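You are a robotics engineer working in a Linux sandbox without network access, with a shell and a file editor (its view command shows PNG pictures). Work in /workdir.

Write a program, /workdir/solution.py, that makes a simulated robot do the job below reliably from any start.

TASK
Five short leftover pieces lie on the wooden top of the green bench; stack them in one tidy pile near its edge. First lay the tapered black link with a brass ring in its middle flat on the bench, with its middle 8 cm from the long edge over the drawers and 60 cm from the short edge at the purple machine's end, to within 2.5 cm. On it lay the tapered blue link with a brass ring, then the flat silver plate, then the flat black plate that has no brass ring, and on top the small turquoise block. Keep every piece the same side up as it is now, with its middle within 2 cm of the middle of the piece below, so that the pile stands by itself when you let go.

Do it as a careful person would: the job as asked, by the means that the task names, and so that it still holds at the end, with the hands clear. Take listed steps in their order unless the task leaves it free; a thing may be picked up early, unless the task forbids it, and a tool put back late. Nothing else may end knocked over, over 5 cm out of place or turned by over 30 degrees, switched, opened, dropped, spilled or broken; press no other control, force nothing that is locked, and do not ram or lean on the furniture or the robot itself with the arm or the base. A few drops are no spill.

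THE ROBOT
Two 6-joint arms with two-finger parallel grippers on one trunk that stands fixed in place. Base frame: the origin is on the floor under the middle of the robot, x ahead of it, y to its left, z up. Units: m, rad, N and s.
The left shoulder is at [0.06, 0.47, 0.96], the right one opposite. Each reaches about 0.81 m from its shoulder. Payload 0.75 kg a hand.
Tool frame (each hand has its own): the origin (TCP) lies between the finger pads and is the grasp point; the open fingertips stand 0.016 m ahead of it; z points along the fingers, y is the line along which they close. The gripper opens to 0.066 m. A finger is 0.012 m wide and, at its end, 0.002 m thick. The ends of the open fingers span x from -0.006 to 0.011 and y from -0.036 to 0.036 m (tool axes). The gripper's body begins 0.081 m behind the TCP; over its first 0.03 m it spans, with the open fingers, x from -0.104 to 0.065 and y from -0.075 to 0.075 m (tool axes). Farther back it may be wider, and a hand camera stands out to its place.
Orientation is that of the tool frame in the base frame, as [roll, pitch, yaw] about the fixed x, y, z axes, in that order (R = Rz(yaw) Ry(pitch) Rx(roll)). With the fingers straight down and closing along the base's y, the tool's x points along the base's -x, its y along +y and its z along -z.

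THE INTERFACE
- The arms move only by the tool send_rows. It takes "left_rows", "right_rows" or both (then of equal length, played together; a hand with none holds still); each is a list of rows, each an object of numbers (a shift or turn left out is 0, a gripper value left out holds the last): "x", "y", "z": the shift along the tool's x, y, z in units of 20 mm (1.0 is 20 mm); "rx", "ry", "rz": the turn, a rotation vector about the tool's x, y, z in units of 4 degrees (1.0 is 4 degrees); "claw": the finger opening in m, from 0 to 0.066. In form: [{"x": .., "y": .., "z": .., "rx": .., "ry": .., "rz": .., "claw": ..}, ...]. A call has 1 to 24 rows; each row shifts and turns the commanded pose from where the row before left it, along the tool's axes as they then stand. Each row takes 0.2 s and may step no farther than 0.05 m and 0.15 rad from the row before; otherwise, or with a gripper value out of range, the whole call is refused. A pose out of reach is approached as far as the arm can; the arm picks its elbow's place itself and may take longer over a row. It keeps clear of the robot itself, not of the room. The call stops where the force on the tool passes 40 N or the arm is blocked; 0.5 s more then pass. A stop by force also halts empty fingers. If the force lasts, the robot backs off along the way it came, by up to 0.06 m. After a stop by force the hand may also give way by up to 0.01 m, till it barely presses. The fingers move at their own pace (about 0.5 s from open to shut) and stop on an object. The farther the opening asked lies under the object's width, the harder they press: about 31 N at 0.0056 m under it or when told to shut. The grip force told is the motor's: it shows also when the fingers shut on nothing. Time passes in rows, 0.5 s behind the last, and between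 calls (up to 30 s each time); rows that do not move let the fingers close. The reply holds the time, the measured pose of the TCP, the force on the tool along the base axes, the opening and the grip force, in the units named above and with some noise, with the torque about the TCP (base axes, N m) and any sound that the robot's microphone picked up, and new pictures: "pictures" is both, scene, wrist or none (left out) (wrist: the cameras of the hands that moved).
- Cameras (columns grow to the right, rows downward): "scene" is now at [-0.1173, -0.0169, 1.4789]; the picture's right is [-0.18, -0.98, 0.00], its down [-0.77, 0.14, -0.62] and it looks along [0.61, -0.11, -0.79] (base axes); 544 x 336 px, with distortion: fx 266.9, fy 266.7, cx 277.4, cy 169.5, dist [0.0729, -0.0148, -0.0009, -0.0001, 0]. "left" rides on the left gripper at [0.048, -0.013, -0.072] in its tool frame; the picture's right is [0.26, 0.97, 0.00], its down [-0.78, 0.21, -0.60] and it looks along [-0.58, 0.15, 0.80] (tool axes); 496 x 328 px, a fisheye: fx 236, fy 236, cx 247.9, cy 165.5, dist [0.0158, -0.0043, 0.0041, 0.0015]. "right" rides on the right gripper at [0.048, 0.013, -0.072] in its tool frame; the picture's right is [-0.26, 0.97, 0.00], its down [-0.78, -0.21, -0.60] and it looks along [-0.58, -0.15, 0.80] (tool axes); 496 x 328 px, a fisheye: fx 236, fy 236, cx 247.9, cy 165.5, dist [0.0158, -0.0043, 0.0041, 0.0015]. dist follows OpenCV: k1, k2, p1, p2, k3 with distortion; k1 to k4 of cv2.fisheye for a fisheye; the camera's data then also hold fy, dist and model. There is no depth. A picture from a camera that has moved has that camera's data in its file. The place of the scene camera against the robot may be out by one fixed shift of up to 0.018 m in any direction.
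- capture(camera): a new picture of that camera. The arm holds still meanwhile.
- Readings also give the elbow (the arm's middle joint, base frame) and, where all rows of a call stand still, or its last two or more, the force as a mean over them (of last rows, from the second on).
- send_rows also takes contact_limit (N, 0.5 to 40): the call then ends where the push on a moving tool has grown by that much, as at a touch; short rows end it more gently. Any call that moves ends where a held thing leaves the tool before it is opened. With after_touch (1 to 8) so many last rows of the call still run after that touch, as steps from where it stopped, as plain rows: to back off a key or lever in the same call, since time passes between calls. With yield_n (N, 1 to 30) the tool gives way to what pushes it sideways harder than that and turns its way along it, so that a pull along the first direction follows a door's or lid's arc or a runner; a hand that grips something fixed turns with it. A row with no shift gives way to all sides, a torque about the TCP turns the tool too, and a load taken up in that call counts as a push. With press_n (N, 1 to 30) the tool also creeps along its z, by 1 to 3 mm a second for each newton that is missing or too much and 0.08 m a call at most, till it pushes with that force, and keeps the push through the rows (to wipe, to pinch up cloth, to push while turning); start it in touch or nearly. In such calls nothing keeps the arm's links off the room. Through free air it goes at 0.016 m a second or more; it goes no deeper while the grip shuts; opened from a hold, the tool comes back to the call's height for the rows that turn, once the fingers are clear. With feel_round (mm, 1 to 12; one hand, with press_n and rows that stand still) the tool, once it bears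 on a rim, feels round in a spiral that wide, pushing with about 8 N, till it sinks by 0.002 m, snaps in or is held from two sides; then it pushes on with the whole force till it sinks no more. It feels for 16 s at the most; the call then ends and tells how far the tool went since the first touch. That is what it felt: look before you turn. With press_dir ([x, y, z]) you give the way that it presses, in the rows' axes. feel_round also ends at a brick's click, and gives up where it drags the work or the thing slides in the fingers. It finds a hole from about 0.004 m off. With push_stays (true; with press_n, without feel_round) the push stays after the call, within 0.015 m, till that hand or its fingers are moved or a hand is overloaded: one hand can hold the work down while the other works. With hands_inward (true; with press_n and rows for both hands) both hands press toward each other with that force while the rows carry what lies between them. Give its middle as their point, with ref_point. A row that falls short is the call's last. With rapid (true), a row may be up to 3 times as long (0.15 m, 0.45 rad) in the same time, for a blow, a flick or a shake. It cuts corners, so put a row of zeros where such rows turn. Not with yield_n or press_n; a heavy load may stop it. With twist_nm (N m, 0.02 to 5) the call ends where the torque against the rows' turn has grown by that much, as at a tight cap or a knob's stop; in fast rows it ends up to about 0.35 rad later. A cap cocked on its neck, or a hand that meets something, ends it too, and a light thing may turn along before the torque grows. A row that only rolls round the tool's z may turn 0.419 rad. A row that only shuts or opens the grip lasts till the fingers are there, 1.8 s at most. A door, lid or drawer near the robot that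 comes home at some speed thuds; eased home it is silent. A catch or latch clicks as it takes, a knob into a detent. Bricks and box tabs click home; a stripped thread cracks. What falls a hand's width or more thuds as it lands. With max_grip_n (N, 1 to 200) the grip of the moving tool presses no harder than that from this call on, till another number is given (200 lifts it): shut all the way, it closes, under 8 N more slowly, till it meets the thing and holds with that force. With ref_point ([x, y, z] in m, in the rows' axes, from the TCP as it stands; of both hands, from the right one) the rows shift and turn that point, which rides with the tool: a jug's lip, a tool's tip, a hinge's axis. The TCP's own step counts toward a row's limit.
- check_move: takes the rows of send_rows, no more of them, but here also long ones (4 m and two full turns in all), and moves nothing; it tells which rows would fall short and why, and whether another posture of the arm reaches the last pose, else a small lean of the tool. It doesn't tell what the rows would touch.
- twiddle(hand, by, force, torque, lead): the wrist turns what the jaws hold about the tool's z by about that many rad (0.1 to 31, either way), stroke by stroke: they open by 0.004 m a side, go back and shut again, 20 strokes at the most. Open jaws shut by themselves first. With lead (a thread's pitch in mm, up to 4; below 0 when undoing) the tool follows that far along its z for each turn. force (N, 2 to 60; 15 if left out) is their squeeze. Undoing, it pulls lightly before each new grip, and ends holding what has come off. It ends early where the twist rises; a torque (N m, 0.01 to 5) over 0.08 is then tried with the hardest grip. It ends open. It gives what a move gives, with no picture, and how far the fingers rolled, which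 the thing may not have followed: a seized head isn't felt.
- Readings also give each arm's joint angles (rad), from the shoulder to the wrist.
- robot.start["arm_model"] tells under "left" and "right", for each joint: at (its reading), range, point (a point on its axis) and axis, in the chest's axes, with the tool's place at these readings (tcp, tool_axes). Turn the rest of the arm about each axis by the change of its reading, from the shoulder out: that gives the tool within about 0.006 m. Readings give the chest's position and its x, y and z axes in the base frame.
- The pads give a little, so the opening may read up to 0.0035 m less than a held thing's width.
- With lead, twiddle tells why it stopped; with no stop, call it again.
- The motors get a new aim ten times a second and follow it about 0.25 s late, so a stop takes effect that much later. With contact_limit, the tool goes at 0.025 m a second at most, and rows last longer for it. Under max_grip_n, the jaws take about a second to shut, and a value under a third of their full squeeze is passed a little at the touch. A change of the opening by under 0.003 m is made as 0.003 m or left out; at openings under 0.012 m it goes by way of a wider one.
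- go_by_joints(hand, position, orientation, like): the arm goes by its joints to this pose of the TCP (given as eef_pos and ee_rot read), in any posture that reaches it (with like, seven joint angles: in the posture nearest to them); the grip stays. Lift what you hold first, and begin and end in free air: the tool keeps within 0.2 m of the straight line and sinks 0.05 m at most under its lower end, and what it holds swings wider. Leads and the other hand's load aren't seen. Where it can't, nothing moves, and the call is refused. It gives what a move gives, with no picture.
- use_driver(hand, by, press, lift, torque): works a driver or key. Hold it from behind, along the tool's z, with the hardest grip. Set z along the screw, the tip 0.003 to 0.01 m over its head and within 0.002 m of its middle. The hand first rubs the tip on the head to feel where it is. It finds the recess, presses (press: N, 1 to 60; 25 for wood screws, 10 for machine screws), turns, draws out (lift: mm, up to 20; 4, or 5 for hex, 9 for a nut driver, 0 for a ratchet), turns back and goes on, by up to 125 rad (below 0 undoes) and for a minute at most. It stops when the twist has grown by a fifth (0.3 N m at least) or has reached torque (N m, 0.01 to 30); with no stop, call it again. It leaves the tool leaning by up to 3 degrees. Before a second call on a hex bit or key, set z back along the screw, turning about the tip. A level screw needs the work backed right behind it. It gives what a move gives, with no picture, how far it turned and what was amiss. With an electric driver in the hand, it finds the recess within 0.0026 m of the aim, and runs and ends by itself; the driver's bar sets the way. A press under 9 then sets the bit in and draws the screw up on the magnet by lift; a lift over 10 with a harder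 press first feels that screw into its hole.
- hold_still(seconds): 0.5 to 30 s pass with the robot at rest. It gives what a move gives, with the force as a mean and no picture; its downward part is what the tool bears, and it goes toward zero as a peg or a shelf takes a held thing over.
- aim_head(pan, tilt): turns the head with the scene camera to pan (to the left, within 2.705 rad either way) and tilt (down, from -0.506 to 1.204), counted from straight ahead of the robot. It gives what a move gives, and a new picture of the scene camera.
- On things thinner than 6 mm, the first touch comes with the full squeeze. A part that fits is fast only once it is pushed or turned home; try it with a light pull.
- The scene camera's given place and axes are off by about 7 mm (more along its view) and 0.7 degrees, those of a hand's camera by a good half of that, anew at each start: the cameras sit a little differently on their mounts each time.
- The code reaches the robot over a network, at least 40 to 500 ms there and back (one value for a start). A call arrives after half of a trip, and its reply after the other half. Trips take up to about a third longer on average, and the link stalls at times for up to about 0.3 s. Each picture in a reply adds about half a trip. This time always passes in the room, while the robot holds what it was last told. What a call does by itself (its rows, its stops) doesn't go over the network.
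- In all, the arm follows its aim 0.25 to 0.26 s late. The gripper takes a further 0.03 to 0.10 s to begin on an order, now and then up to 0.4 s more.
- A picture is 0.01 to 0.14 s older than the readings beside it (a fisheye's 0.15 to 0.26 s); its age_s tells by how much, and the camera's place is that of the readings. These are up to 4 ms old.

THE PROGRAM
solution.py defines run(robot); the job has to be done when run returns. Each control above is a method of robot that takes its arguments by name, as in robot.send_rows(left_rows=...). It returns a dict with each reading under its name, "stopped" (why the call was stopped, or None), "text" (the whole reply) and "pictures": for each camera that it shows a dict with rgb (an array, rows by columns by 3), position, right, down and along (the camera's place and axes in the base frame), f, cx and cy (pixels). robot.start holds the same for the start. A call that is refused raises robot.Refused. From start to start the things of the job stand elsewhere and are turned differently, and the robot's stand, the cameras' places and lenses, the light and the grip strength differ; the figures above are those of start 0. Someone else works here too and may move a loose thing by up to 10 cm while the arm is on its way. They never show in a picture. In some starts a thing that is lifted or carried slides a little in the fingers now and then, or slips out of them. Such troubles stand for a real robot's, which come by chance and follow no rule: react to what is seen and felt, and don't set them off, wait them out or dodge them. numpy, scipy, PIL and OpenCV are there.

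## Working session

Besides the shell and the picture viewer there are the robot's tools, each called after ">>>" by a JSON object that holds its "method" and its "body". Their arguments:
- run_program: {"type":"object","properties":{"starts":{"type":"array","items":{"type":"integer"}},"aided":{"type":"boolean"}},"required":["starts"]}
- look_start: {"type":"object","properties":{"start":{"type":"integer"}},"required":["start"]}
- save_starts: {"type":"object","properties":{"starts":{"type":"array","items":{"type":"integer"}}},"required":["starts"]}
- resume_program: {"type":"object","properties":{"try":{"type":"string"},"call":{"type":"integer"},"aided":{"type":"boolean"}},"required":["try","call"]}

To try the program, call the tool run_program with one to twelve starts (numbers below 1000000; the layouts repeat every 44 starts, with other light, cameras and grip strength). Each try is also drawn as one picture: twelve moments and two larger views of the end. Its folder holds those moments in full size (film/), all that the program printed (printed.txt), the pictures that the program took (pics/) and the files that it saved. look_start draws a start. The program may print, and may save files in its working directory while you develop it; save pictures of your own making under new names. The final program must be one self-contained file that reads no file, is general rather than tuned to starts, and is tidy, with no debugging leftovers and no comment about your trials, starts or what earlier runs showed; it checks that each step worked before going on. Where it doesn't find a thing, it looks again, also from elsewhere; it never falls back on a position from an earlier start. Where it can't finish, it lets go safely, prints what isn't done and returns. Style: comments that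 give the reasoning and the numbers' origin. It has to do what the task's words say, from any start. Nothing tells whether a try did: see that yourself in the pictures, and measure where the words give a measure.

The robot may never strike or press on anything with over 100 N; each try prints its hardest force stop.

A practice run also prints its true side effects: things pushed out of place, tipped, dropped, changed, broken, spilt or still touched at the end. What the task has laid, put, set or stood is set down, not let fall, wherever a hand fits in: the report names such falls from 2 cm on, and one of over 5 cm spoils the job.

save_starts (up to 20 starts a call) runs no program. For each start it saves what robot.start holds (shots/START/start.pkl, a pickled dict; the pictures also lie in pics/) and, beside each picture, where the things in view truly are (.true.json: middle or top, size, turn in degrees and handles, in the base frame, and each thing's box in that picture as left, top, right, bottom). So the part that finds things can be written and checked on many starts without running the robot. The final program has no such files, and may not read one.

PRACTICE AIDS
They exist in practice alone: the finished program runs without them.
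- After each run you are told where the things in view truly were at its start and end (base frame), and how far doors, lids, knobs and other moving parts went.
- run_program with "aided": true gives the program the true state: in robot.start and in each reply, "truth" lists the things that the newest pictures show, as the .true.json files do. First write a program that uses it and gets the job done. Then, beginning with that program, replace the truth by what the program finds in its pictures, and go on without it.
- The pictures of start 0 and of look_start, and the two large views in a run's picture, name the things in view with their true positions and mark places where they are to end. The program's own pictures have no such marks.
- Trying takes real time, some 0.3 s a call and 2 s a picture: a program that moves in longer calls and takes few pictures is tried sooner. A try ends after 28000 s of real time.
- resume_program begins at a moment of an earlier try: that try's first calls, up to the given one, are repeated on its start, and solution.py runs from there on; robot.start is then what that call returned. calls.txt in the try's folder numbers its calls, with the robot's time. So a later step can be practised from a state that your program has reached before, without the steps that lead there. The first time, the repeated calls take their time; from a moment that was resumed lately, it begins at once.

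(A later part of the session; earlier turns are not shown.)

View /workdir/pics/w0.png

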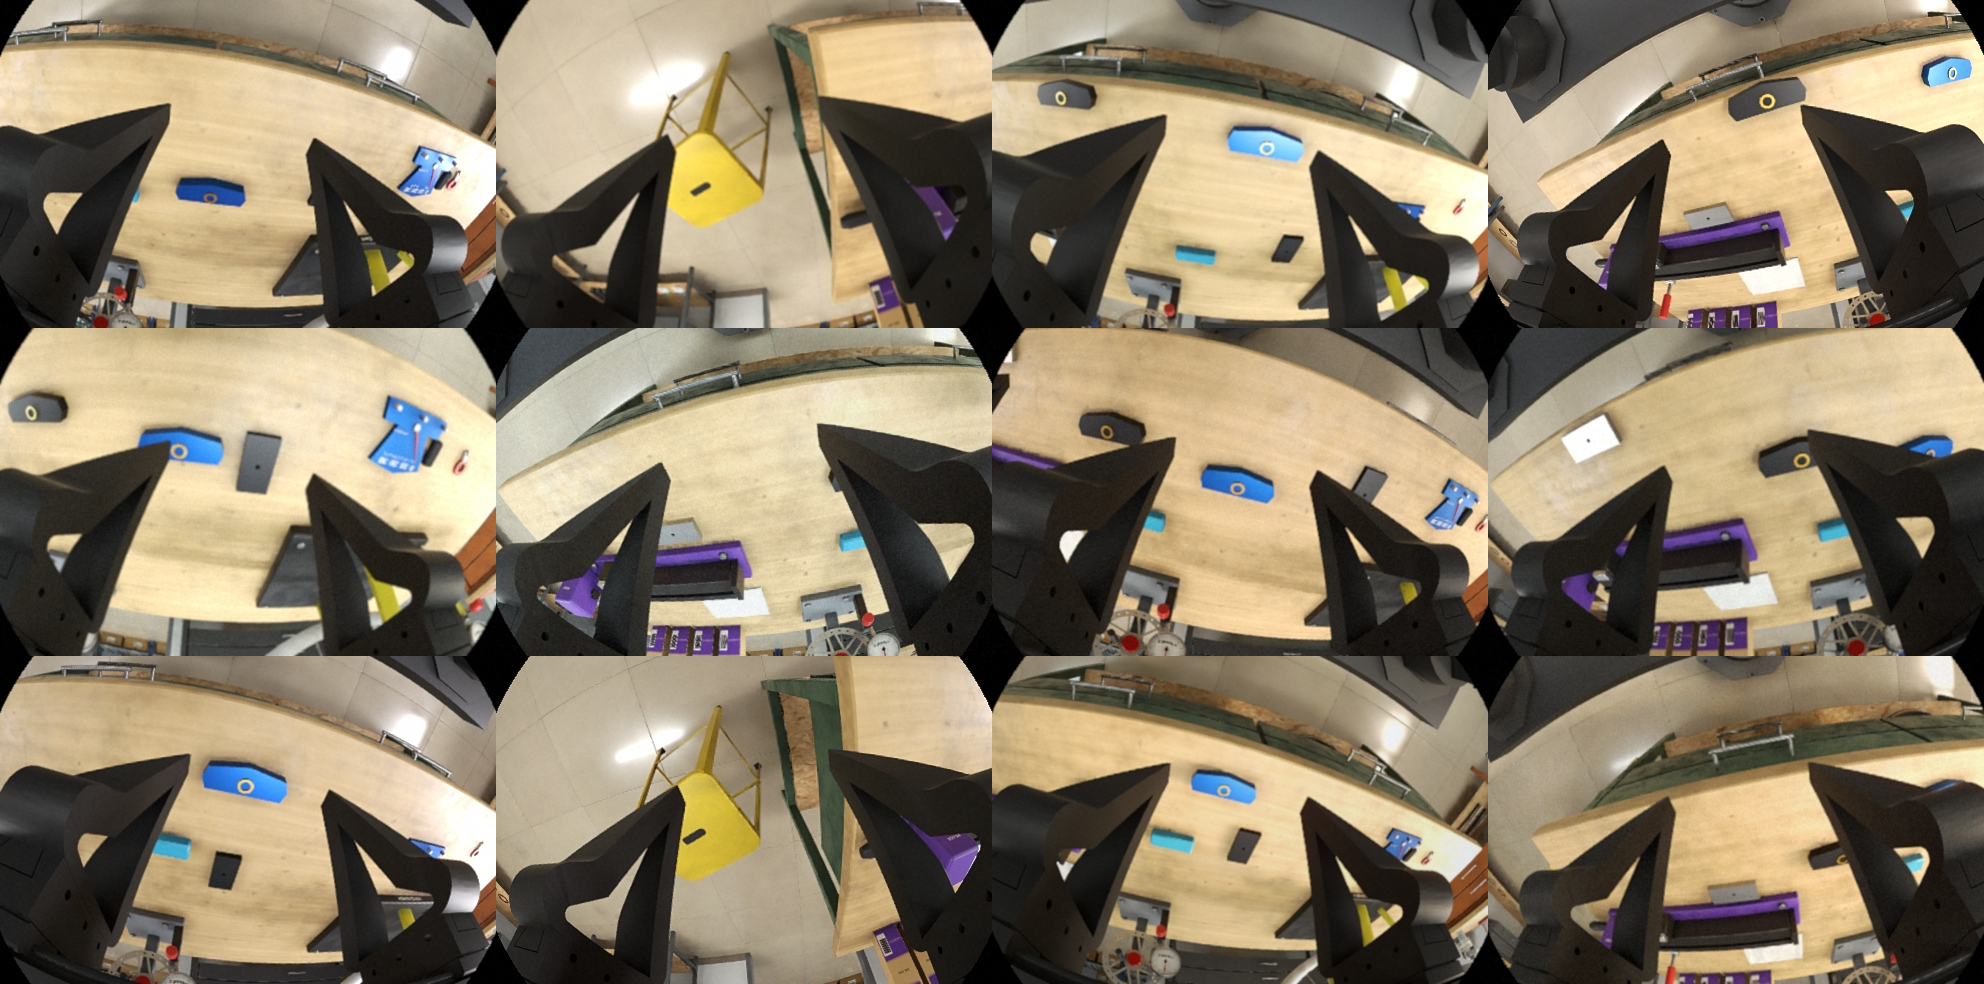

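View /workdir/pics/big.png

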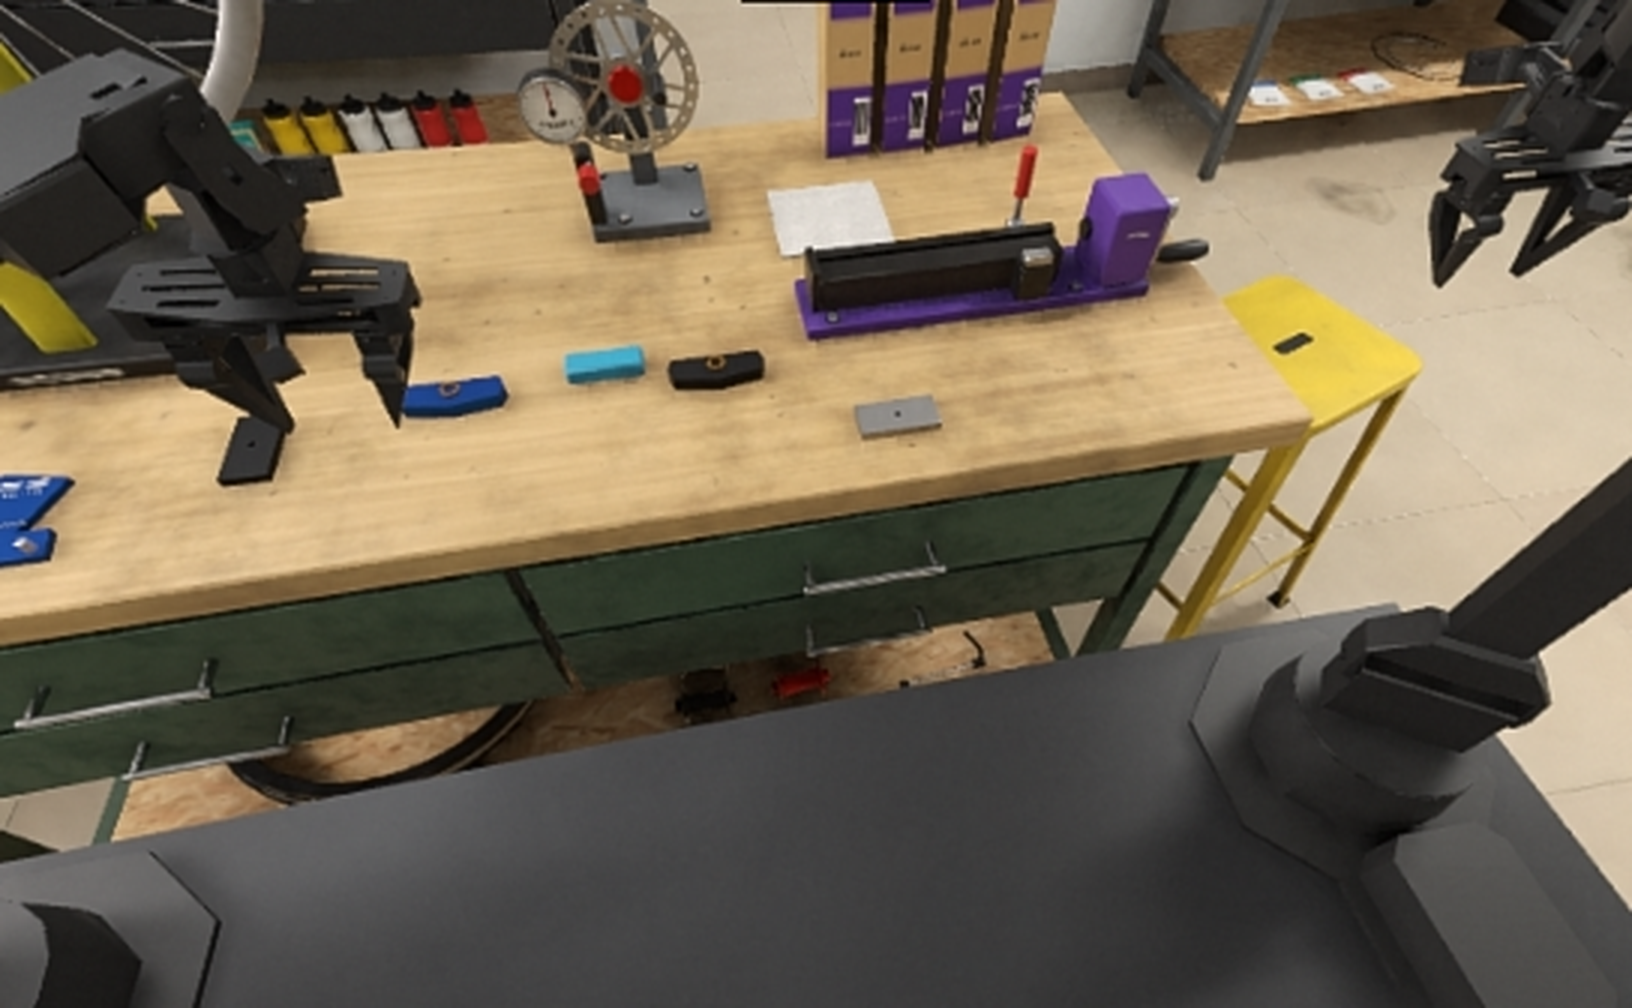

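View /workdir/pics/m6.png

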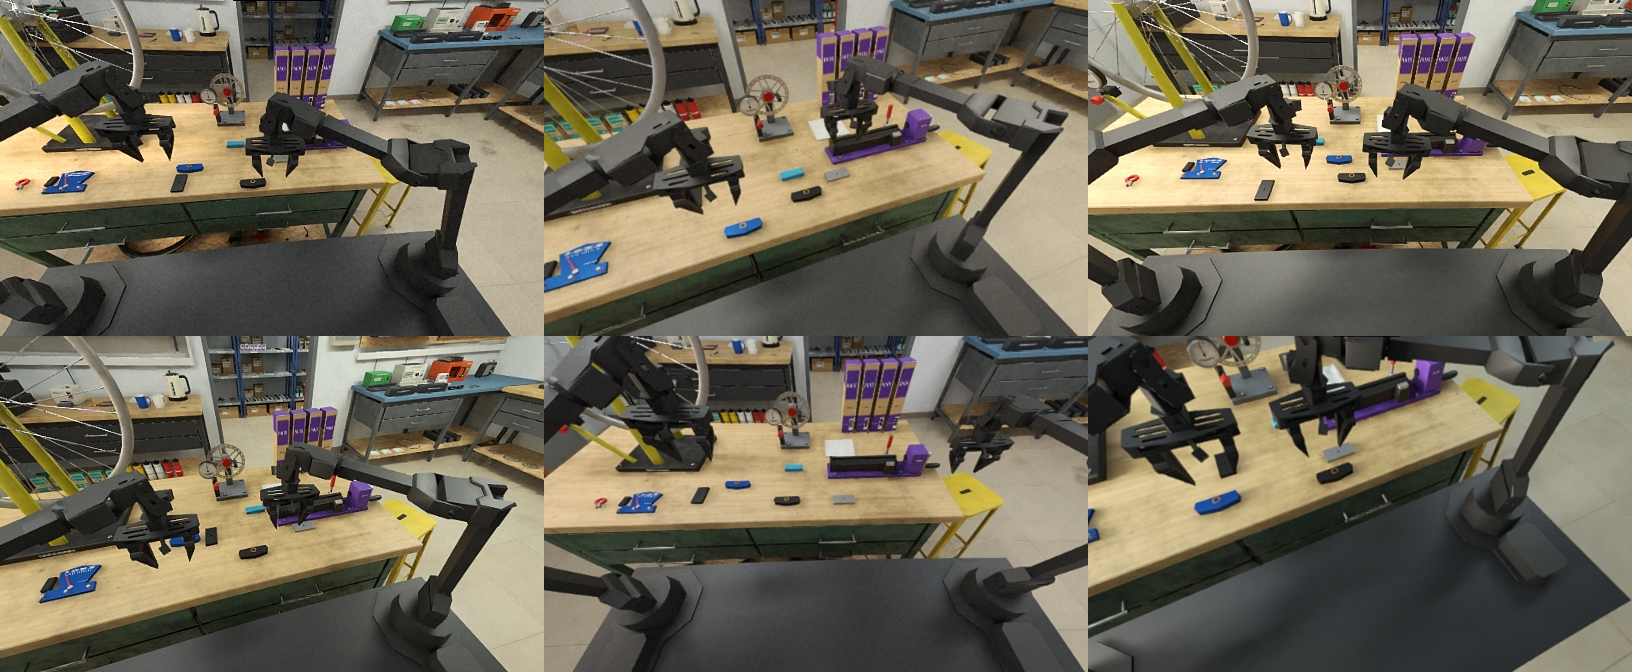

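```bash
mkdir -p /workdir/dev && cd /workdir && cat > solution.py <<'E'
import pickle, numpy as np
from scipy.spatial.transform import Rotation as Rot
LOG=[]
def pose(r,h): return np.array(r[h+'_eef_pos']),Rot.from_euler('xyz',r[h+'_ee_rot']).as_matrix()
def rows(p0,R0,p1,R1,step=0.03,ang=0.1):
    rv=Rot.from_matrix(R0.T@R1).as_rotvec()
    n=max(1,int(np.ceil(max(np.linalg.norm(p1-p0)/step,np.linalg.norm(rv)/ang))))
    out=[];R=R0
    for i in range(n):
        d=R.T@(p1-p0)/n/0.02; w=np.degrees(rv)/n/4
        out.append(dict(x=d[0],y=d[1],z=d[2],rx=w[0],ry=w[1],rz=w[2]))
        R=R@Rot.from_rotvec(rv/n).as_matrix()
    return out
def run(robot):
    r=robot.start; LOG.append(r)
    print([k for k in dir(robot) if not k.startswith('_')])
    cmd={h:pose(r,h) for h in('left','right')}
    def go(h,p,R,**kw):
        p=np.array(p,float)
        rs=rows(*cmd[h],p,R)
        r=robot.send_rows(**{h+'_rows':rs},**kw); cmd[h]=(p,R); LOG.append(r)
        q,Q=pose(r,h)
        print(h,r['t'],len(rs),'cmd',p.round(4),'err mm',((q-p)*1000).round(1),'deg',np.degrees(Rot.from_matrix(Q@R.T).as_rotvec()).round(2),r[h+'_contact_force'],r['stopped'])
        return r
    D=np.diag([-1.,1,-1])
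    Rz=lambda a:Rot.from_euler('z',a,degrees=True).as_matrix()
    Rx=lambda a:Rot.from_euler('x',a,degrees=True).as_matrix()
    r=go('left',[0.30,0.50,1.12],D); print(r['text'])
    for i in range(3): go('left',[0.30,0.50,1.12],D)
    for pan,tilt in[(0,0.9),(-0.5,0.8),(0.5,0.8)]:
        r=robot.aim_head(pan=pan,tilt=tilt);LOG.append(r)
    print(r['text'])
    r=robot.check_move(left_rows=[dict(x=-20)]);print(r)
    go('left',[0.45,0.30,1.05],Rz(-90)@D,pictures='both')
    go('left',[0.531,0.25,1.0],Rz(-90)@D,pictures='both')
    go('left',[0.531,0.25,1.0],Rz(-90)@D,pictures='wrist')
    for d in (0.002,0.004,0.006,0.008,0.006,0.004,0.002,0): go('left',[0.531+d,0.25,1.0],Rz(-90)@D)
    go('left',[0.531,0.23,0.96],Rz(-90)@D,pictures='both')
    go('left',[0.531,0.23,1.0],Rx(-30)@Rz(-90)@D,pictures='both')
    go('left',[0.45,0.23,1.05],D)
    go('left',[0.45,0.23,1.05],Rz(90)@D,pictures='both')
    go('left',[0.531,0.23,1.0],Rx(-30)@Rz(90)@D,pictures='both')
    go('left',[0.531,0.23,0.96],Rx(-30)@Rz(90)@D,pictures='both')
    go('left',[0.42,0.23,0.96],Rx(-30)@Rz(90)@D,pictures='both')
    r=go('left',[0.42,0.23,0.89],Rx(-30)@Rz(90)@D,pictures='both',contact_limit=5);print(r['text'])
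    r=robot.send_rows(left_rows=[{}]*3);LOG.append(r);print(r['text'])
    r=robot.send_rows(left_rows=[dict(z=-1)]*3,pictures='wrist');LOG.append(r);print(r['text'])
    for c in (0.05,0.04,0.03,0.0):
        r=robot.send_rows(left_rows=[dict(claw=c),{}],pictures='wrist');LOG.append(r);print(c,r['t'],r['left_opening'],r['left_gripper_force'])
    pickle.dump(LOG,open('log.pkl','wb'))
E
```

```text
(no output)
```

>>> {"method": "run_program", "body": {"starts": [0], "aided": true}}

```text
start 0: the program ran to its end; ended at 52 s after 33 calls; force stops 0; side effects: none; picture: runs/003_start0/film.png
truly, at the start (base frame, m): rocker link middle [0.523, -0.029, 0.908], turned 90.0 degrees; wheel bench middle [0.694, 0.2, 0.45], turned -90.0 degrees; rocker link middle [0.531, 0.23, 0.908], turned 90.0 degrees; brake adapter middle [0.428, -0.197, 0.905], turned 90.0 degrees; brake adapter middle [0.499, 0.4, 0.905], turned -180.0 degrees; hose block middle [0.553, 0.083, 0.91], turned 90.0 degrees; spoke threader crank middle [0.6, -0.553, 0.944], turned to 0.0 degrees (shut 0.0, open 360.0); thread rolling die middle [0.615, -0.454, 0.962], turned to 0.0 degrees (shut 0.0, open 360.0); spoke clamp jaw middle [0.572, -0.38, 0.965], slid to 0.0 (shut 0.0, open 0.034); spoke clamp lever middle [0.64, -0.38, 1.002], turned to 0.0 degrees (shut 0.0, open 60.0); spoke tension meter middle [0.45, 0.597, 0.91], turned -90.0 degrees; gauge needle middle [0.772, 0.095, 1.07], turned to 135.0 degrees (shut 0.0, open 270.0); rotor feeler middle [0.764, 0.075, 0.995], slid to 0.0 (shut 0.0, open 0.02)
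truly, at the end (base frame, m): rocker link middle [0.523, -0.029, 0.908], turned 90.0 degrees; wheel bench middle [0.694, 0.2, 0.45], turned -90.0 degrees; rocker link middle [0.531, 0.23, 0.908], turned 90.0 degrees; brake adapter middle [0.428, -0.197, 0.905], turned 90.0 degrees; brake adapter middle [0.499, 0.4, 0.905], turned -180.0 degrees; hose block middle [0.553, 0.083, 0.91], turned 90.0 degrees; spoke threader crank middle [0.6, -0.553, 0.944], turned to 0.0 degrees (shut 0.0, open 360.0); spoke tension meter middle [0.45, 0.597, 0.91], turned -90.0 degrees; rotor feeler middle [0.764, 0.075, 0.995], slid to 0.0 (shut 0.0, open 0.02); wheel bench upper left drawer middle [0.591, 0.566, 0.714], slid to 0.0 (shut 0.0, open 0.38)
truly, parts that move: spoke threader crank turns from 0 (shut) to 360 (open) degrees: 0 at the start, 0 to 0 on the way, 0 at the end; thread rolling die turns from 0 (shut) to 360 (open) degrees: 0 at the start, 0 to 0 on the way, 0 at the end; spoke clamp jaw slides from 0 (shut) to 34 (open) mm: 0 at the start, 0 to 0 on the way, 0 at the end; spoke clamp lever turns from 0 (shut) to 60 (open) degrees: 0 at the start, 0 to 0 on the way, 0 at the end; gauge needle turns from 0 (shut) to 270 (open) degrees: 135 at the start, 135 to 135 on the way, 135 at the end; rotor feeler slides from 0 (shut) to 20 (open) mm: 0 at the start, 0 to 0 on the way, 0 at the end; rotor on the gauge turns from 0 (shut) to 360 (open) degrees: 0 at the start, 0 to 0 on the way, 0 at the end; wheel bench upper left drawer slides from 0 (shut) to 380 (open) mm: 0 at the start, 0 to 0 on the way, 0 at the end
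0, 1.824, 0.592, 1.005, 1.641]
left_elbow: [0.169, 0.428, 1.243]
right_eef_pos: [0.3653, -0.6693, 1.0564]
right_ee_rot: [3.123, -0.034, 3.142]
right_contact_force: [-0.2, 0.0, -0.2]
right_torque: [0.01, -0.01, 0.0]
right_opening: 0.0661
right_gripper_force: 0.2
right_joint angles: [-0.578, 0.044, 0.0, 1.532, -0.002, 1.606, -0.578]
right_elbow: [0.121, -0.5091, 1.257]
left joints allow a turn about the tool's z of: [4.712, -1.396]
chest position: [-0.0001, -0.0, 0.9599]
chest axes: [[1.0, 0.0, 0.0], [0.0, 1.0, 0.0], [0.0, 0.0, 1.0]]
head pan, tilt: [0.501, 0.798]
stopped in row 2 (left hand): the force on the tool changed by as much as was asked; the commanded pose now lies on the row's line, as far along as the tool got
t: 44.7
left_eef_pos: [0.4202, 0.2299, 0.9401]
left_ee_rot: [3.138, -0.527, -1.573]
left_contact_force: [-7.4, 2.4, -3.2]
left_mean force: [-7.95, 3.01, -3.58]
left_torque: [-0.11, -0.23, 0.17]
left_opening: 0.0661
left_gripper_force: 0.0
left_joint angles: [0.368, 0.195, 0.0, 1.824, 0.592, 1.007, 1.642]
left_elbow: [0.169, 0.428, 1.243]
right_eef_pos: [0.3653, -0.6693, 1.0564]
right_ee_rot: [3.123, -0.034, 3.142]
right_contact_force: [-0.8, 0.4, -1.0]
right_mean force: [0.47, -0.13, 0.14]
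right_torque: [0.01, 0.01, -0.01]
right_opening: 0.0661
right_gripper_force: 0.1
right_joint angles: [-0.578, 0.044, 0.0, 1.532, -0.002, 1.606, -0.578]
right_elbow: [0.121, -0.5091, 1.257]
left joints allow a turn about the tool's z of: [4.712, -1.396]
chest position: [-0.0001, -0.0, 0.9599]
chest axes: [[1.0, 0.0, 0.0], [0.0, 1.0, 0.0], [0.0, 0.0, 1.0]]
head pan, tilt: [0.501, 0.798]
t: 46.0
left_eef_pos: [0.4181, 0.2584, 0.9814]
left_ee_rot: [3.112, -0.522, -1.562]
left_contact_force: [-0.5, -0.1, -8.5]
left_torque: [-0.14, -0.29, 0.18]
left_opening: 0.0661
left_gripper_force: 0.0
left_joint angles: [0.298, 0.122, 0.0, 1.775, 0.555, 1.166, 1.667]
left_elbow: [0.151, 0.4423, 1.2508]
right_eef_pos: [0.3653, -0.6693, 1.0564]
right_ee_rot: [3.123, -0.034, 3.142]
right_contact_force: [0.2, -0.2, -0.1]
right_torque: [0.04, 0.01, -0.03]
right_opening: 0.0661
right_gripper_force: 0.0
right_joint angles: [-0.578, 0.044, 0.0, 1.532, -0.002, 1.606, -0.578]
right_elbow: [0.121, -0.5091, 1.257]
left joints allow a turn about the tool's z of: [4.712, -1.396]
chest position: [-0.0001, -0.0, 0.9599]
chest axes: [[1.0, 0.0, 0.0], [0.0, 1.0, 0.0], [0.0, 0.0, 1.0]]
head pan, tilt: [0.501, 0.798]
0.05 47.2 0.05 0.0
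0.04 48.6 0.04 0.1
0.03 50.0 0.0301 0.0
0.0 51.4 0.0 24.9
```

```bash
cd /workdir; ls runs/003_start0 runs/003_start0/pics | head -60; grep -v -E '^(right_|chest|head|left_(torque|open|grip|elbow|joint))' runs/003_start0/printed.txt | cut -c1-600 | head -70; head -40 runs/003_start0/calls.txt | cut -c1-150
```

```text
runs/003_start0:
calls.txt
film
film.png
log.pkl
pics
printed.txt
solution.py

runs/003_start0/pics:
000_left.json
000_left.png
000_right.json
000_right.png
000_scene.json
000_scene.png
006_scene.json
006_scene.png
007_scene.json
007_scene.png
008_scene.json
008_scene.png
010_left.json
010_left.png
010_scene.json
010_scene.png
011_left.json
011_left.png
011_scene.json
011_scene.png
012_left.json
012_left.png
022_left.json
022_left.png
022_scene.json
022_scene.png
023_left.json
023_left.png
023_scene.json
023_scene.png
025_left.json
025_left.png
025_scene.json
025_scene.png
026_left.json
026_left.png
026_scene.json
026_scene.png
027_left.json
027_left.png
027_scene.json
027_scene.png
028_left.json
028_left.png
028_scene.json
028_scene.png
029_left.json
029_left.png
029_scene.json
029_scene.png
['Refused', 'start']
left 2.6 10 cmd [0.3  0.5  1.12] err mm [ 3.6  0.8 -4.6] deg [-0.49  0.4  -0.09] [7.4, 0.0, 0.6] None
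t: 2.6
left_eef_pos: [0.3036, 0.5008, 1.1154]
left_ee_rot: [-3.133, -0.007, 3.14]
left_contact_force: [7.4, 0.0, 0.6]
left joints allow a turn about the tool's z of: [2.793, -3.142]
left 3.5 1 cmd [0.3  0.5  1.12] err mm [ 3.1  1.8 -4.3] deg [-0.49  0.4   0.03] [7.1, 0.4, -1.0] None
left 4.4 1 cmd [0.3  0.5  1.12] err mm [ 3.1  1.8 -4.2] deg [-0.49  0.4   0.03] [6.6, 0.4, -0.1] None
left 5.3 1 cmd [0.3  0.5  1.12] err mm [ 3.   1.8 -4.2] deg [-0.49  0.4   0.03] [7.0, 0.6, -1.0] None
t: 10.2
left_eef_pos: [0.3027, 0.5017, 1.1163]
left_ee_rot: [-3.131, -0.007, 3.142]
left_contact_force: [6.0, 0.1, -0.4]
{'stopped': None, 'text': 'left hand would fall short: row 1 (row 1: joint 5 at its end (1 is at the shoulder); short by 0.154 m and 0.0 rad; no clear posture reaches the last pose from here)', 'left hand would fall short': 'row 1 (row 1: joint 5 at its end (1 is at the shoulder); short by 0.154 m and 0.0 rad; no clear posture reaches the last pose from here)', 'truth': [{'name': 'rocker link', 'centre': [0.523, -0.029, 0.908], 'size': [0.1, 0.036, 0.016], 'yaw': 90.0, 'tilt': 0, 'foot_top_z': [0.9, 0.916]}, {'name': 'wheel bench', 'centre': [0.694, 0.2, 0.45], 'size': [1.6, 0.688, 0.9], 'yaw'
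left 14.3 16 cmd [0.45 0.3  1.05] err mm [-1.5  2.6  1.8] deg [-0.23  0.02  0.7 ] [-16.7, 7.2, -9.3] None
left 16.0 4 cmd [0.531 0.25  1.   ] err mm [-0.9  3.2  1.1] deg [-0.4  -0.02  0.18] [-23.2, 11.0, -9.1] None
left 17.1 1 cmd [0.531 0.25  1.   ] err mm [0.3 2.6 0.9] deg [-0.4  -0.02  0.18] [-24.4, 10.1, -9.0] None
left 18.1 1 cmd [0.533 0.25  1.   ] err mm [-0.2  1.7  1.2] deg [-0.4  -0.02  0.18] [-24.9, 11.5, -9.7] None
left 19.1 1 cmd [0.535 0.25  1.   ] err mm [0.1 0.7 1.2] deg [-0.4  -0.02  0.18] [-25.2, 11.6, -9.3] None
left 20.0 1 cmd [0.537 0.25  1.   ] err mm [-0.7  0.3  0.9] deg [-0.4  -0.02  0.18] [-26.8, 11.4, -9.5] None
left 20.9 1 cmd [0.539 0.25  1.   ] err mm [-0.8 -0.6  1.6] deg [-0.4  -0.02  0.18] [-26.6, 11.6, -9.7] None
left 21.8 1 cmd [0.537 0.25  1.   ] err mm [ 1.5 -0.7  0.4] deg [-0.29  0.09  0.18] [12.0, -4.5, 8.2] None
left 22.7 1 cmd [0.535 0.25  1.   ] err mm [ 2.5  0.  -3.9] deg [-0.12  0.49  0.18] [17.4, -7.4, 7.9] None
left 23.6 1 cmd [0.533 0.25  1.   ] err mm [ 3.1  0.3 -9.1] deg [0.11 1.01 0.18] [22.6, -10.0, 7.4] None
left 24.5 1 cmd [0.531 0.25  1.   ] err mm [  3.1   1.2 -15.2] deg [0.4  1.7  0.19] [29.5, -13.1, 6.0] None
left 25.6 2 cmd [0.531 0.23  0.96 ] err mm [2.  0.8 3.7] deg [-0.4  -0.09  0.13] [8.5, -3.5, 7.5] None
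left 27.7 6 cmd [0.531 0.23  1.   ] err mm [  2.2  -0.6 -15.4] deg [ 0.71  1.83 -0.05] [25.0, -7.8, 3.0] None
left 32.1 17 cmd [0.45 0.23 1.05] err mm [-0.6  1.7  1.9] deg [-0.38 -0.11 -0.21] [-17.7, 11.3, -10.8] None
left 36.0 16 cmd [0.45 0.23 1.05] err mm [0.6 0.5 1.9] deg [-0.4  -0.2  -0.53] [1.0, -0.9, 3.6] None
left 38.1 6 cmd [0.531 0.23  1.   ] err mm [-1.   0.5  3.9] deg [ 0.15 -0.18 -0.31] [-7.1, 1.5, 1.9] None
left 39.4 2 cmd [0.531 0.23  0.96 ] err mm [ 0.7 -0.4  7.8] deg [-0.2  -0.62 -0.22] [4.8, -0.2, 5.5] None
left 41.0 4 cmd [0.42 0.23 0.96] err mm [ 4.8  0.2 -8.1] deg [ 0.37  1.03 -0.08] [16.3, -6.1, 1.2] None
left 43.2 3 cmd [0.42 0.23 0.89] err mm [ 0.2  0.  49.8] deg [-0.19  0.08 -0.23] [-8.7, 2.1, -3.8] stopped in row 2 (left hand): the force on the tool changed by as much as was asked; the commanded pose now lies on the row's line, as far along as the tool got
t: 43.2
left_eef_pos: [0.4202, 0.23, 0.9398]
left_ee_rot: [3.14, -0.527, -1.574]
left_contact_force: [-8.7, 2.1, -3.8]
left joints allow a turn about the tool's z of: [4.712, -1.396]
stopped in row 2 (left hand): the force on the tool changed by as much as was asked; the commanded pose now lies on the row's line, as far along as the tool got
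t: 44.7
left_eef_pos: [0.4202, 0.2299, 0.9401]
left_ee_rot: [3.138, -0.527, -1.573]
left_contact_force: [-7.4, 2.4, -3.2]
left_mean force: [-7.95, 3.01, -3.58]
left joints allow a turn about the tool's z of: [4.712, -1.396]
t: 46.0
left_eef_pos: [0.4181, 0.2584, 0.9814]
left_ee_rot: [3.112, -0.522, -1.562]
left_contact_force: [-0.5, -0.1, -8.5]
left joints allow a turn about the tool's z of: [4.712, -1.396]
0.05 47.2 0.05 0.0
0.04 48.6 0.04 0.1
0.03 50.0 0.0301 0.0
0.0 51.4 0.0 24.9
1 2.6 s send_rows
2 3.5 s send_rows
3 4.4 s send_rows
4 5.3 s send_rows
5 6.6 s aim_head
6 8.2 s aim_head
7 10.2 s aim_head
8 10.4 s check_move
9 14.3 s send_rows
10 16.0 s send_rows
11 17.1 s send_rows
12 18.1 s send_rows
13 19.1 s send_rows
14 20.0 s send_rows
15 20.9 s send_rows
16 21.8 s send_rows
17 22.7 s send_rows
18 23.6 s send_rows
19 24.5 s send_rows
20 25.6 s send_rows
21 27.7 s send_rows
22 32.1 s send_rows
23 36.0 s send_rows
24 38.1 s send_rows
25 39.4 s send_rows
26 41.0 s send_rows
27 43.2 s send_rows
28 44.7 s send_rows
29 46.0 s send_rows
30 47.2 s send_rows
31 48.6 s send_rows
32 50.0 s send_rows
33 51.4 s send_rows
```

View /workdir/runs/003_start0/film.png

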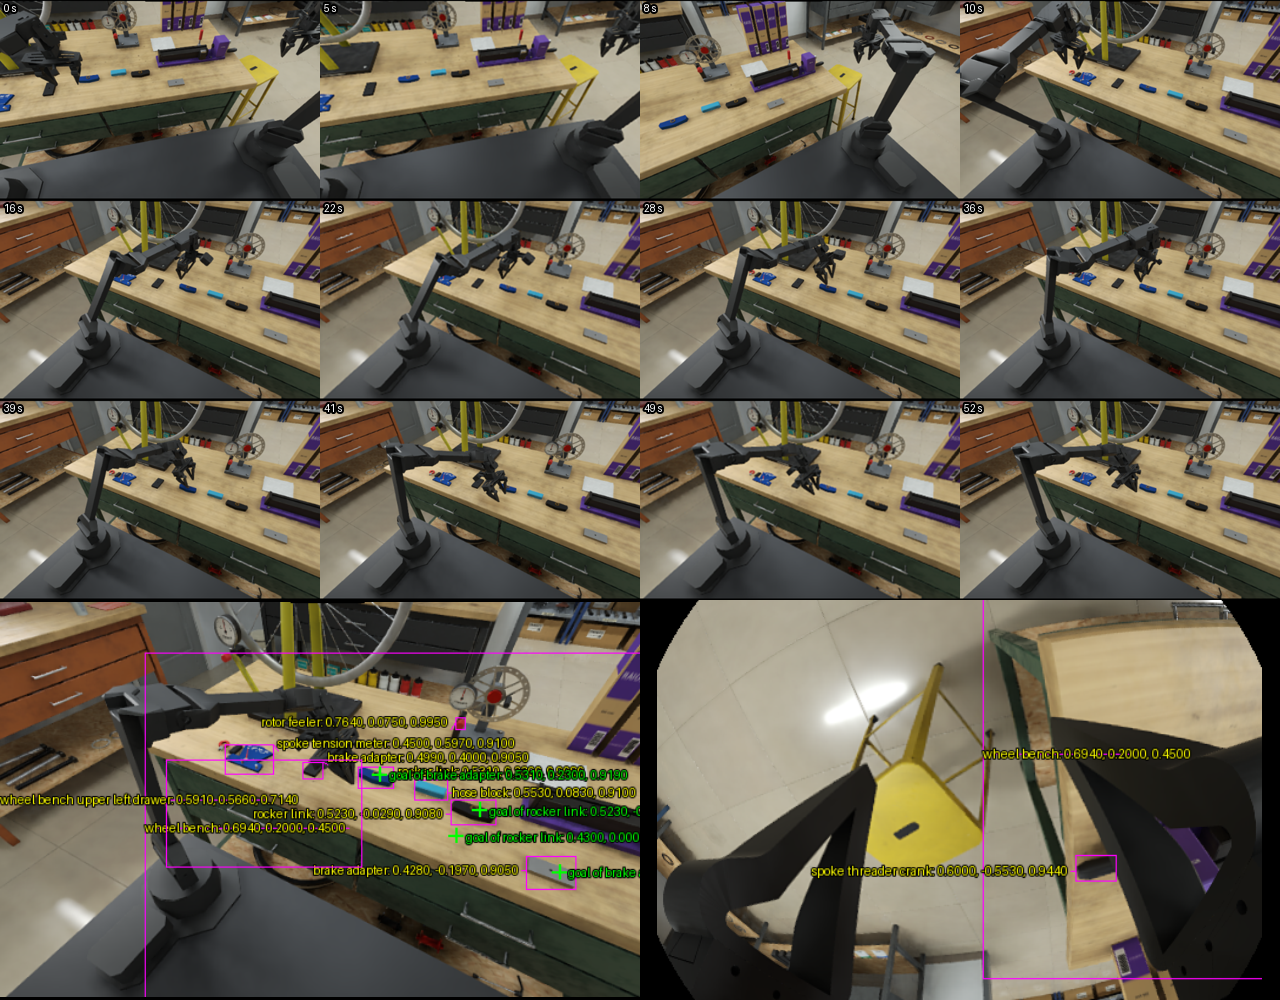

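```bash
cd /workdir; cat > dev/geo.py <<'E'
import numpy as np, cv2
from scipy.spatial.transform import Rotation as Rot
def rv(v): return Rot.from_rotvec(v).as_matrix()
class Kin:
    def __init__(s,m,chest=(0,0,0.96)):
        J=[0,1,3,4,5,6]; s.J=J
        s.at=np.array(m['at'])[J]; s.pt=np.array(m['point'])[J]+chest; ax=np.array(m['axis'])[J]; s.ax=ax/np.linalg.norm(ax,axis=1)[:,None]
        s.rng=np.array(m['range'])[J]; s.p=np.array(m['tcp'])+chest
        u,_,v=np.linalg.svd(np.array(m['tool_axes']).T); s.R=u@v
    def fk(s,q,jac=False):
        R=np.eye(3);t=np.zeros(3);A=[];P=[]
        for i in range(6):
            A.append(R@s.ax[i]);P.append(R@s.pt[i]+t)
            Q=rv(s.ax[i]*(q[i]-s.at[i])); t=t+R@(s.pt[i]-Q@s.pt[i]); R=R@Q
        p=R@s.p+t; R=R@s.R
        if jac:
            A=np.array(A);P=np.array(P)
            return p,R,np.vstack([np.cross(A,p-P).T,A.T])
        return p,R
    def ik(s,p,R,q):
        q=np.array(q,float)
        for i in range(50):
            a,A,J=s.fk(q,True); e=np.r_[p-a,Rot.from_matrix(R@A.T).as_rotvec()]
            if np.abs(e).max()<1e-7:break
            q+=np.linalg.solve(J.T@J+1e-6*np.eye(6),J.T@e)
        return q
def camR(c): return np.array([c['right'],c['down'],c['along']]).T
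def proj(c,P,R=None,t=None):
    R=camR(c) if R is None else R; t=c['position'] if t is None else t
    X=(np.asarray(P,float)-t)@R; d=c['dist']
    if c['model']=='fisheye':
        r=np.hypot(X[...,0],X[...,1])+1e-12; th=np.arctan2(r,X[...,2]); t2=th*th
        k=th*(1+t2*(d[0]+t2*(d[1]+t2*(d[2]+t2*d[3]))))/r
        x,y=X[...,0]*k,X[...,1]*k
    else:
        a,b=X[...,0]/X[...,2],X[...,1]/X[...,2]; r2=a*a+b*b; k=1+r2*(d[0]+r2*(d[1]+r2*d[4]))
        x=a*k+2*d[2]*a*b+d[3]*(r2+2*a*a); y=b*k+d[2]*(r2+2*b*b)+2*d[3]*a*b
    return np.stack([c['f']*x+c['cx'],c['fy']*y+c['cy']],-1)
def rays(c,uv):
    uv=np.asarray(uv,float); x=(uv[...,0]-c['cx'])/c['f']; y=(uv[...,1]-c['cy'])/c['fy']; d=c['dist']
    if c['model']=='fisheye':
        r=np.hypot(x,y)+1e-12; th=r.copy()
        for i in range(8):
            t2=th*th; th=r/(1+t2*(d[0]+t2*(d[1]+t2*(d[2]+t2*d[3]))))
        return np.stack([x/r*np.sin(th),y/r*np.sin(th),np.cos(th)],-1)
    a,b=x.copy(),y.copy()
    for i in range(12):
        r2=a*a+b*b; k=1+r2*(d[0]+r2*(d[1]+r2*d[4]))
        a,b=(x-2*d[2]*a*b-d[3]*(r2+2*a*a))/k,(y-d[2]*(r2+2*b*b)-2*d[3]*a*b)/k
    v=np.stack([a,b,np.ones_like(a)],-1); return v/np.linalg.norm(v,axis=-1,keepdims=True)
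def onplane(c,uv,z,R=None,t=None):
    R=camR(c) if R is None else R; t=c['position'] if t is None else t
    v=rays(c,uv)@R.T; return t+v*((z-t[2])/v[...,2])[...,None]
E
cat > dev/a1.py <<'E'
import pickle,re,sys; sys.path.insert(0,'dev')
from geo import *
np.set_printoptions(precision=1,suppress=True,linewidth=150)
L=pickle.load(open('runs/003_start0/log.pkl','rb'))
K=Kin(L[0]['arm_model']['left'])
D=np.diag([-1.,1,-1])
Rz=lambda a:Rot.from_euler('z',a,degrees=True).as_matrix()
Rx=lambda a:Rot.from_euler('x',a,degrees=True).as_matrix()
C=[([0.30,0.50,1.12],D)]*7+[([0.45,0.30,1.05],Rz(-90)@D)]+[([0.531+d,0.25,1.0],Rz(-90)@D) for d in (0,0,0.002,0.004,0.006,0.008,0.006,0.004,0.002,0)]+[([0.531,0.23,0.96],Rz(-90)@D),([0.531,0.23,1.0],Rx(-30)@Rz(-90)@D),([0.45,0.23,1.05],D),([0.45,0.23,1.05],Rz(90)@D),([0.531,0.23,1.0],Rx(-30)@Rz(90)@D),([0.531,0.23,0.96],Rx(-30)@Rz(90)@D),([0.42,0.23,0.96],Rx(-30)@Rz(90)@D)]
prev=np.array(L[0]['left_joint angles'])[K.J]
for r,(p,R) in zip(L[1:],C):
    q=np.array(r['left_joint angles'])[K.J]
    a,A=K.fk(q); pm=np.array(r['left_eef_pos']);Rm=Rot.from_euler('xyz',r['left_ee_rot']).as_matrix()
    qc=K.ik(np.array(p),R,q)
    print('fk err',(a-pm)*1e3,'q-qc mrad',(q-qc)*1e3,'moved',(qc-prev)*1e3); prev=qc
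from PIL import Image
ims=[r['pictures']['left']['rgb'] for r in L if 'left' in r.get('pictures',{})]
print(len(ims))
sel=[1,2,4,5,6,7,8,10,13,14,15,12]
W=Image.new('RGB',(496*4,328*3))
for n,i in enumerate(sel): W.paste(Image.fromarray(ims[i]),((n%4)*496,(n//4)*328))
W.save('pics/a.png')
E
python3 dev/a1.py
```

```text
fk err [-0.1  0.  -0.1] q-qc mrad [-8.8 14.   4.4  9.  -9.8 -9. ] moved [-817.2 -436.   292.6   -0.   132.8 -816. ]
fk err [ 0.1 -0.3 -0.4] q-qc mrad [-11.8  14.    4.4   9.   -8.8 -11. ] moved [ 0. -0.  0. -0. -0.  0.]
fk err [ 0.1 -0.3 -0.5] q-qc mrad [-11.8  14.    4.4   9.   -8.8 -11. ] moved [0. 0. 0. 0. 0. 0.]
fk err [ 0.2 -0.3 -0.5] q-qc mrad [-11.8  14.    4.4   9.   -8.8 -11. ] moved [0. 0. 0. 0. 0. 0.]
fk err [-0.  -0.3 -0.2] q-qc mrad [-11.8  12.    4.4   9.   -8.8 -11. ] moved [-0.  0. -0.  0.  0. -0.]
fk err [ 0.1  0.2 -0.3] q-qc mrad [-13.8  12.    4.4   9.   -8.8 -11. ] moved [ 0. -0.  0. -0. -0.  0.]
fk err [ 0.1  0.3 -0.5] q-qc mrad [-13.8  12.    4.4   9.   -8.8 -11. ] moved [0. 0. 0. 0. 0. 0.]
fk err [ 0.1  0.1 -0.5] q-qc mrad [-6.3 -9.2  8.8  3.7 -0.5  6.2] moved [  535.5   595.1  -435.4    -0.6  -160.2 -1035.3]
fk err [ 0.5  0.4 -0. ] q-qc mrad [ -8.2 -12.3  17.7   5.7  -8.4  -3.6] moved [  25.9  385.2 -444.     0.    58.8   25.8]
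fk err [0.4 0.5 0.1] q-qc mrad [-8.2 -6.3  7.7  5.7 -4.4 -3.6] moved [ 0.  0. -0. -0.  0.  0.]
fk err [-0.1 -0.2  0.3] q-qc mrad [-4.5 -5.9  5.5  5.7 -1.5 -2. ] moved [ -1.6   9.6 -16.8  -0.    7.2  -1.6]
fk err [ 0.  -0.3  0.2] q-qc mrad [-2.9 -4.8  3.8  5.7 -3.9 -0.3] moved [ -1.6   9.9 -17.3  -0.    7.4  -1.6]
fk err [ 0.2 -0.5  0.2] q-qc mrad [-1.3 -6.9  8.5  5.7 -6.6  1.3] moved [ -1.6  10.1 -17.7  -0.    7.7  -1.6]
fk err [ 0.2  0.6 -0.2] q-qc mrad [-1.7 -4.2  2.8  5.7 -0.5  2.9] moved [ -1.6  10.3 -18.3  -0.    7.9  -1.6]
fk err [0.2 0.6 0.5] q-qc mrad [ -3.3   7.1 -15.5   5.7   6.4   1.3] moved [  1.6 -10.3  18.3   0.   -7.9   1.6]
fk err [0.2 0.4 0.6] q-qc mrad [ -4.9  17.2 -19.2   5.7   8.1  -0.3] moved [  1.6 -10.1  17.7   0.   -7.7   1.6]
fk err [ 0.5  0.6 -0.3] q-qc mrad [ -6.5  29.1 -19.5   5.7   7.5  -2. ] moved [ 1.6 -9.9 17.3  0.  -7.4  1.6]
fk err [-0.1 -0.3 -0.4] q-qc mrad [ -6.2  38.7 -15.3   5.7   7.6  -3.6] moved [ 1.6 -9.6 16.8  0.  -7.2  1.6]
fk err [ 0.4 -0.  -0.4] q-qc mrad [ -5.5   2.8 -16.    5.7   7.2  -2.9] moved [  34.3   35.9   70.7    0.  -106.5   34.4]
fk err [0.1 0.1 0. ] q-qc mrad [  0.7  37.9 -15.2  -4.    9.2   5.9] moved [-182.1 -164.1  235.2  512.6 -204.  -259.9]
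fk err [-0.1 -0.4 -0.1] q-qc mrad [-3.6 -8.1  6.2  4.5 -2.4 -7.9] moved [ 262.2 -132.   -46.4 -511.5  311.6 1910.8]
fk err [0.1 0.4 0.1] q-qc mrad [ -3.4  -4.5   0.3   2.3  -3.  -11.5] moved [  -0.2   -0.6    0.9    0.3   -1.4 1570.6]
fk err [-0.2 -0.3  0.5] q-qc mrad [ 1.1 -6.2 -5.4 -3.6  9.6 -0.8] moved [-262.5  132.7   45.7  512.9 -310.6 -340.7]
fk err [ 0.1 -0.5 -0.2] q-qc mrad [  1.1  -7.  -13.   -1.1   9.1   0.4] moved [   0.    21.8   98.6   16.5 -104.4  -62.2]
fk err [-0.1 -0.5  0.4] q-qc mrad [ -3.9  32.9 -21.   -1.7   9.1  -1.6] moved [  82.  -340.   523.    36.6 -197.1  -31. ]
16
```

View /workdir/pics/a.png

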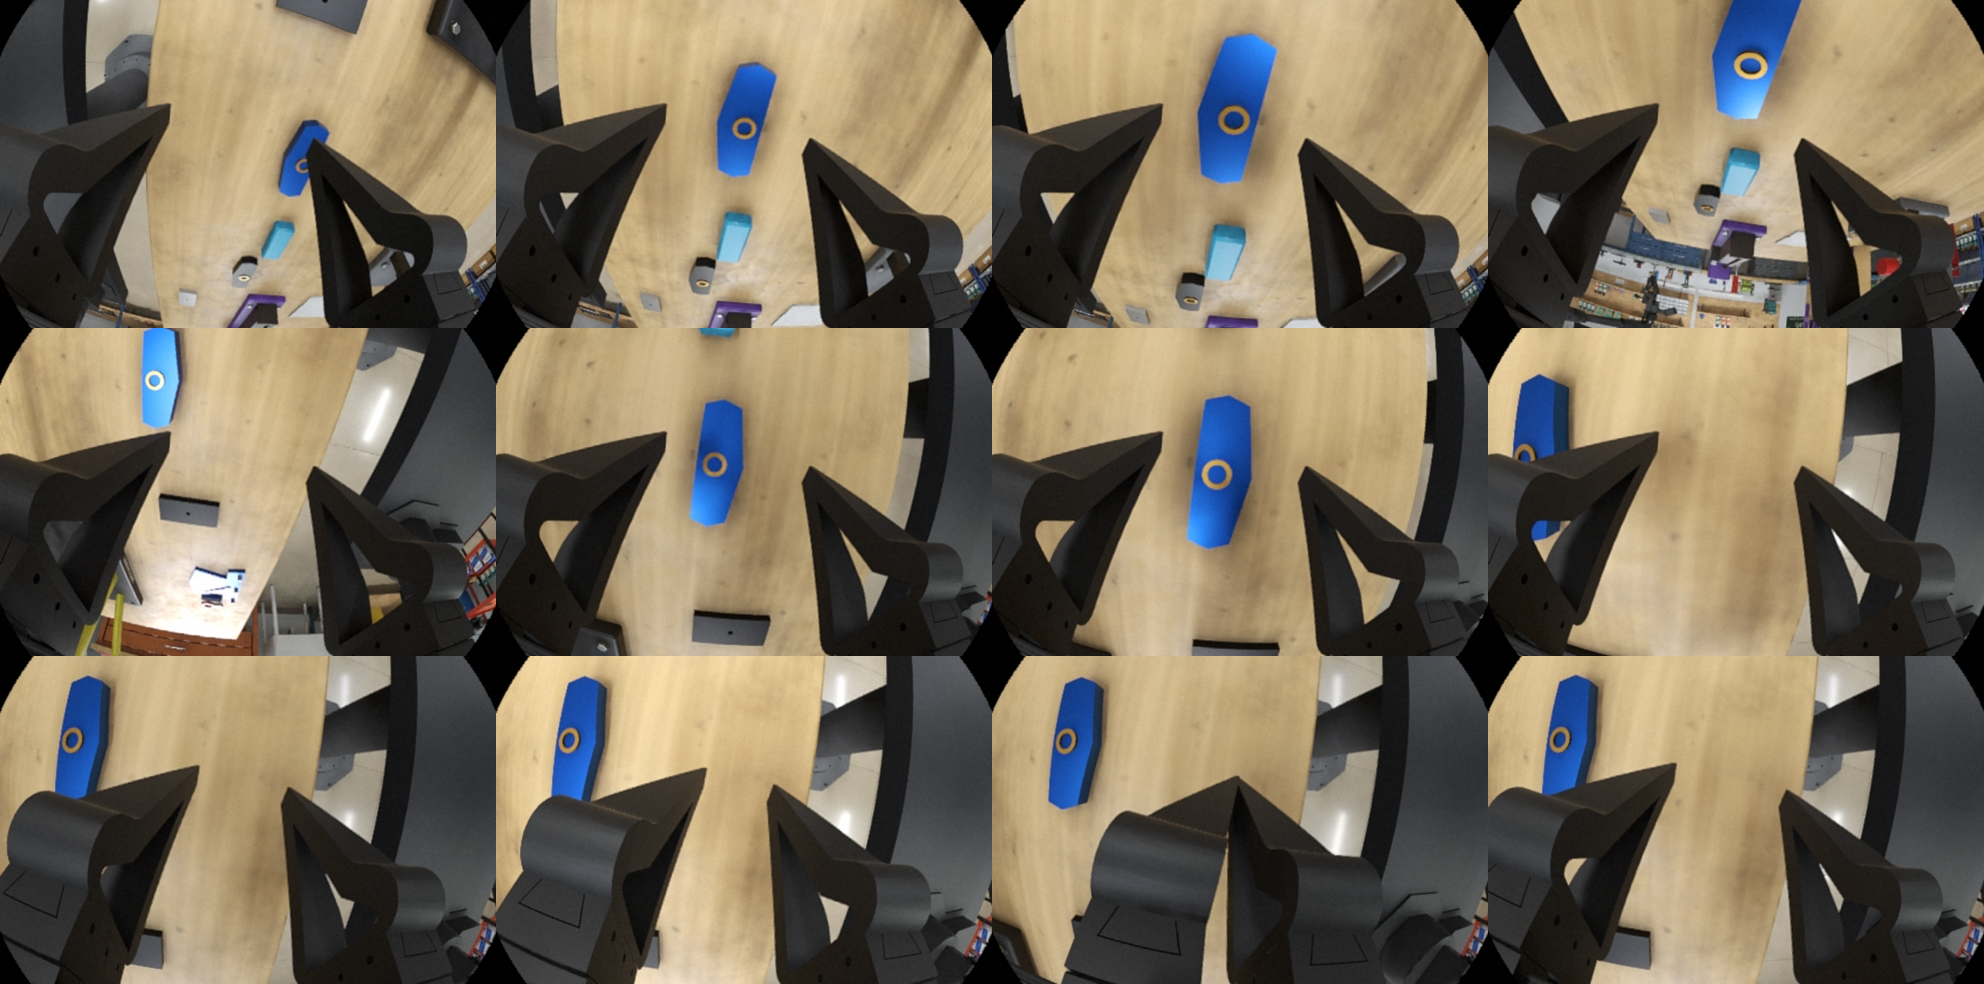

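```bash
cd /workdir; cat > dev/a2.py <<'E'
import pickle,re,sys; sys.path.insert(0,'dev')
from geo import *
L=pickle.load(open('runs/003_start0/log.pkl','rb'))
cs=[r['pictures']['left'] for r in L if 'left' in r.get('pictures',{})]
def ortho(c,cx,cy,z,h=0.07,res=0.0003):
    g=np.arange(-h,h,res); X,Y=np.meshgrid(cx+g,cy-g)
    uv=proj(c,np.stack([X,Y,np.full_like(X,z)],-1)).astype(np.float32)
    return cv2.remap(c['rgb'],uv[...,0],uv[...,1],cv2.INTER_CUBIC)
out=[ortho(cs[i],0.531,0.23,0.916) for i in (4,5,7,8)]
out2=[cv2.resize(cs[i]['rgb'][y:y+156,x:x+156],(467,467),interpolation=cv2.INTER_CUBIC) for i,x,y in ((4,160,30),(4,160,172),(8,150,65),(12,150,80))]
cv2.imwrite('pics/a.png',np.vstack([np.hstack(out),np.hstack(out2)])[...,::-1])
E
python3 dev/a2.py
```

```text
(no output)
```

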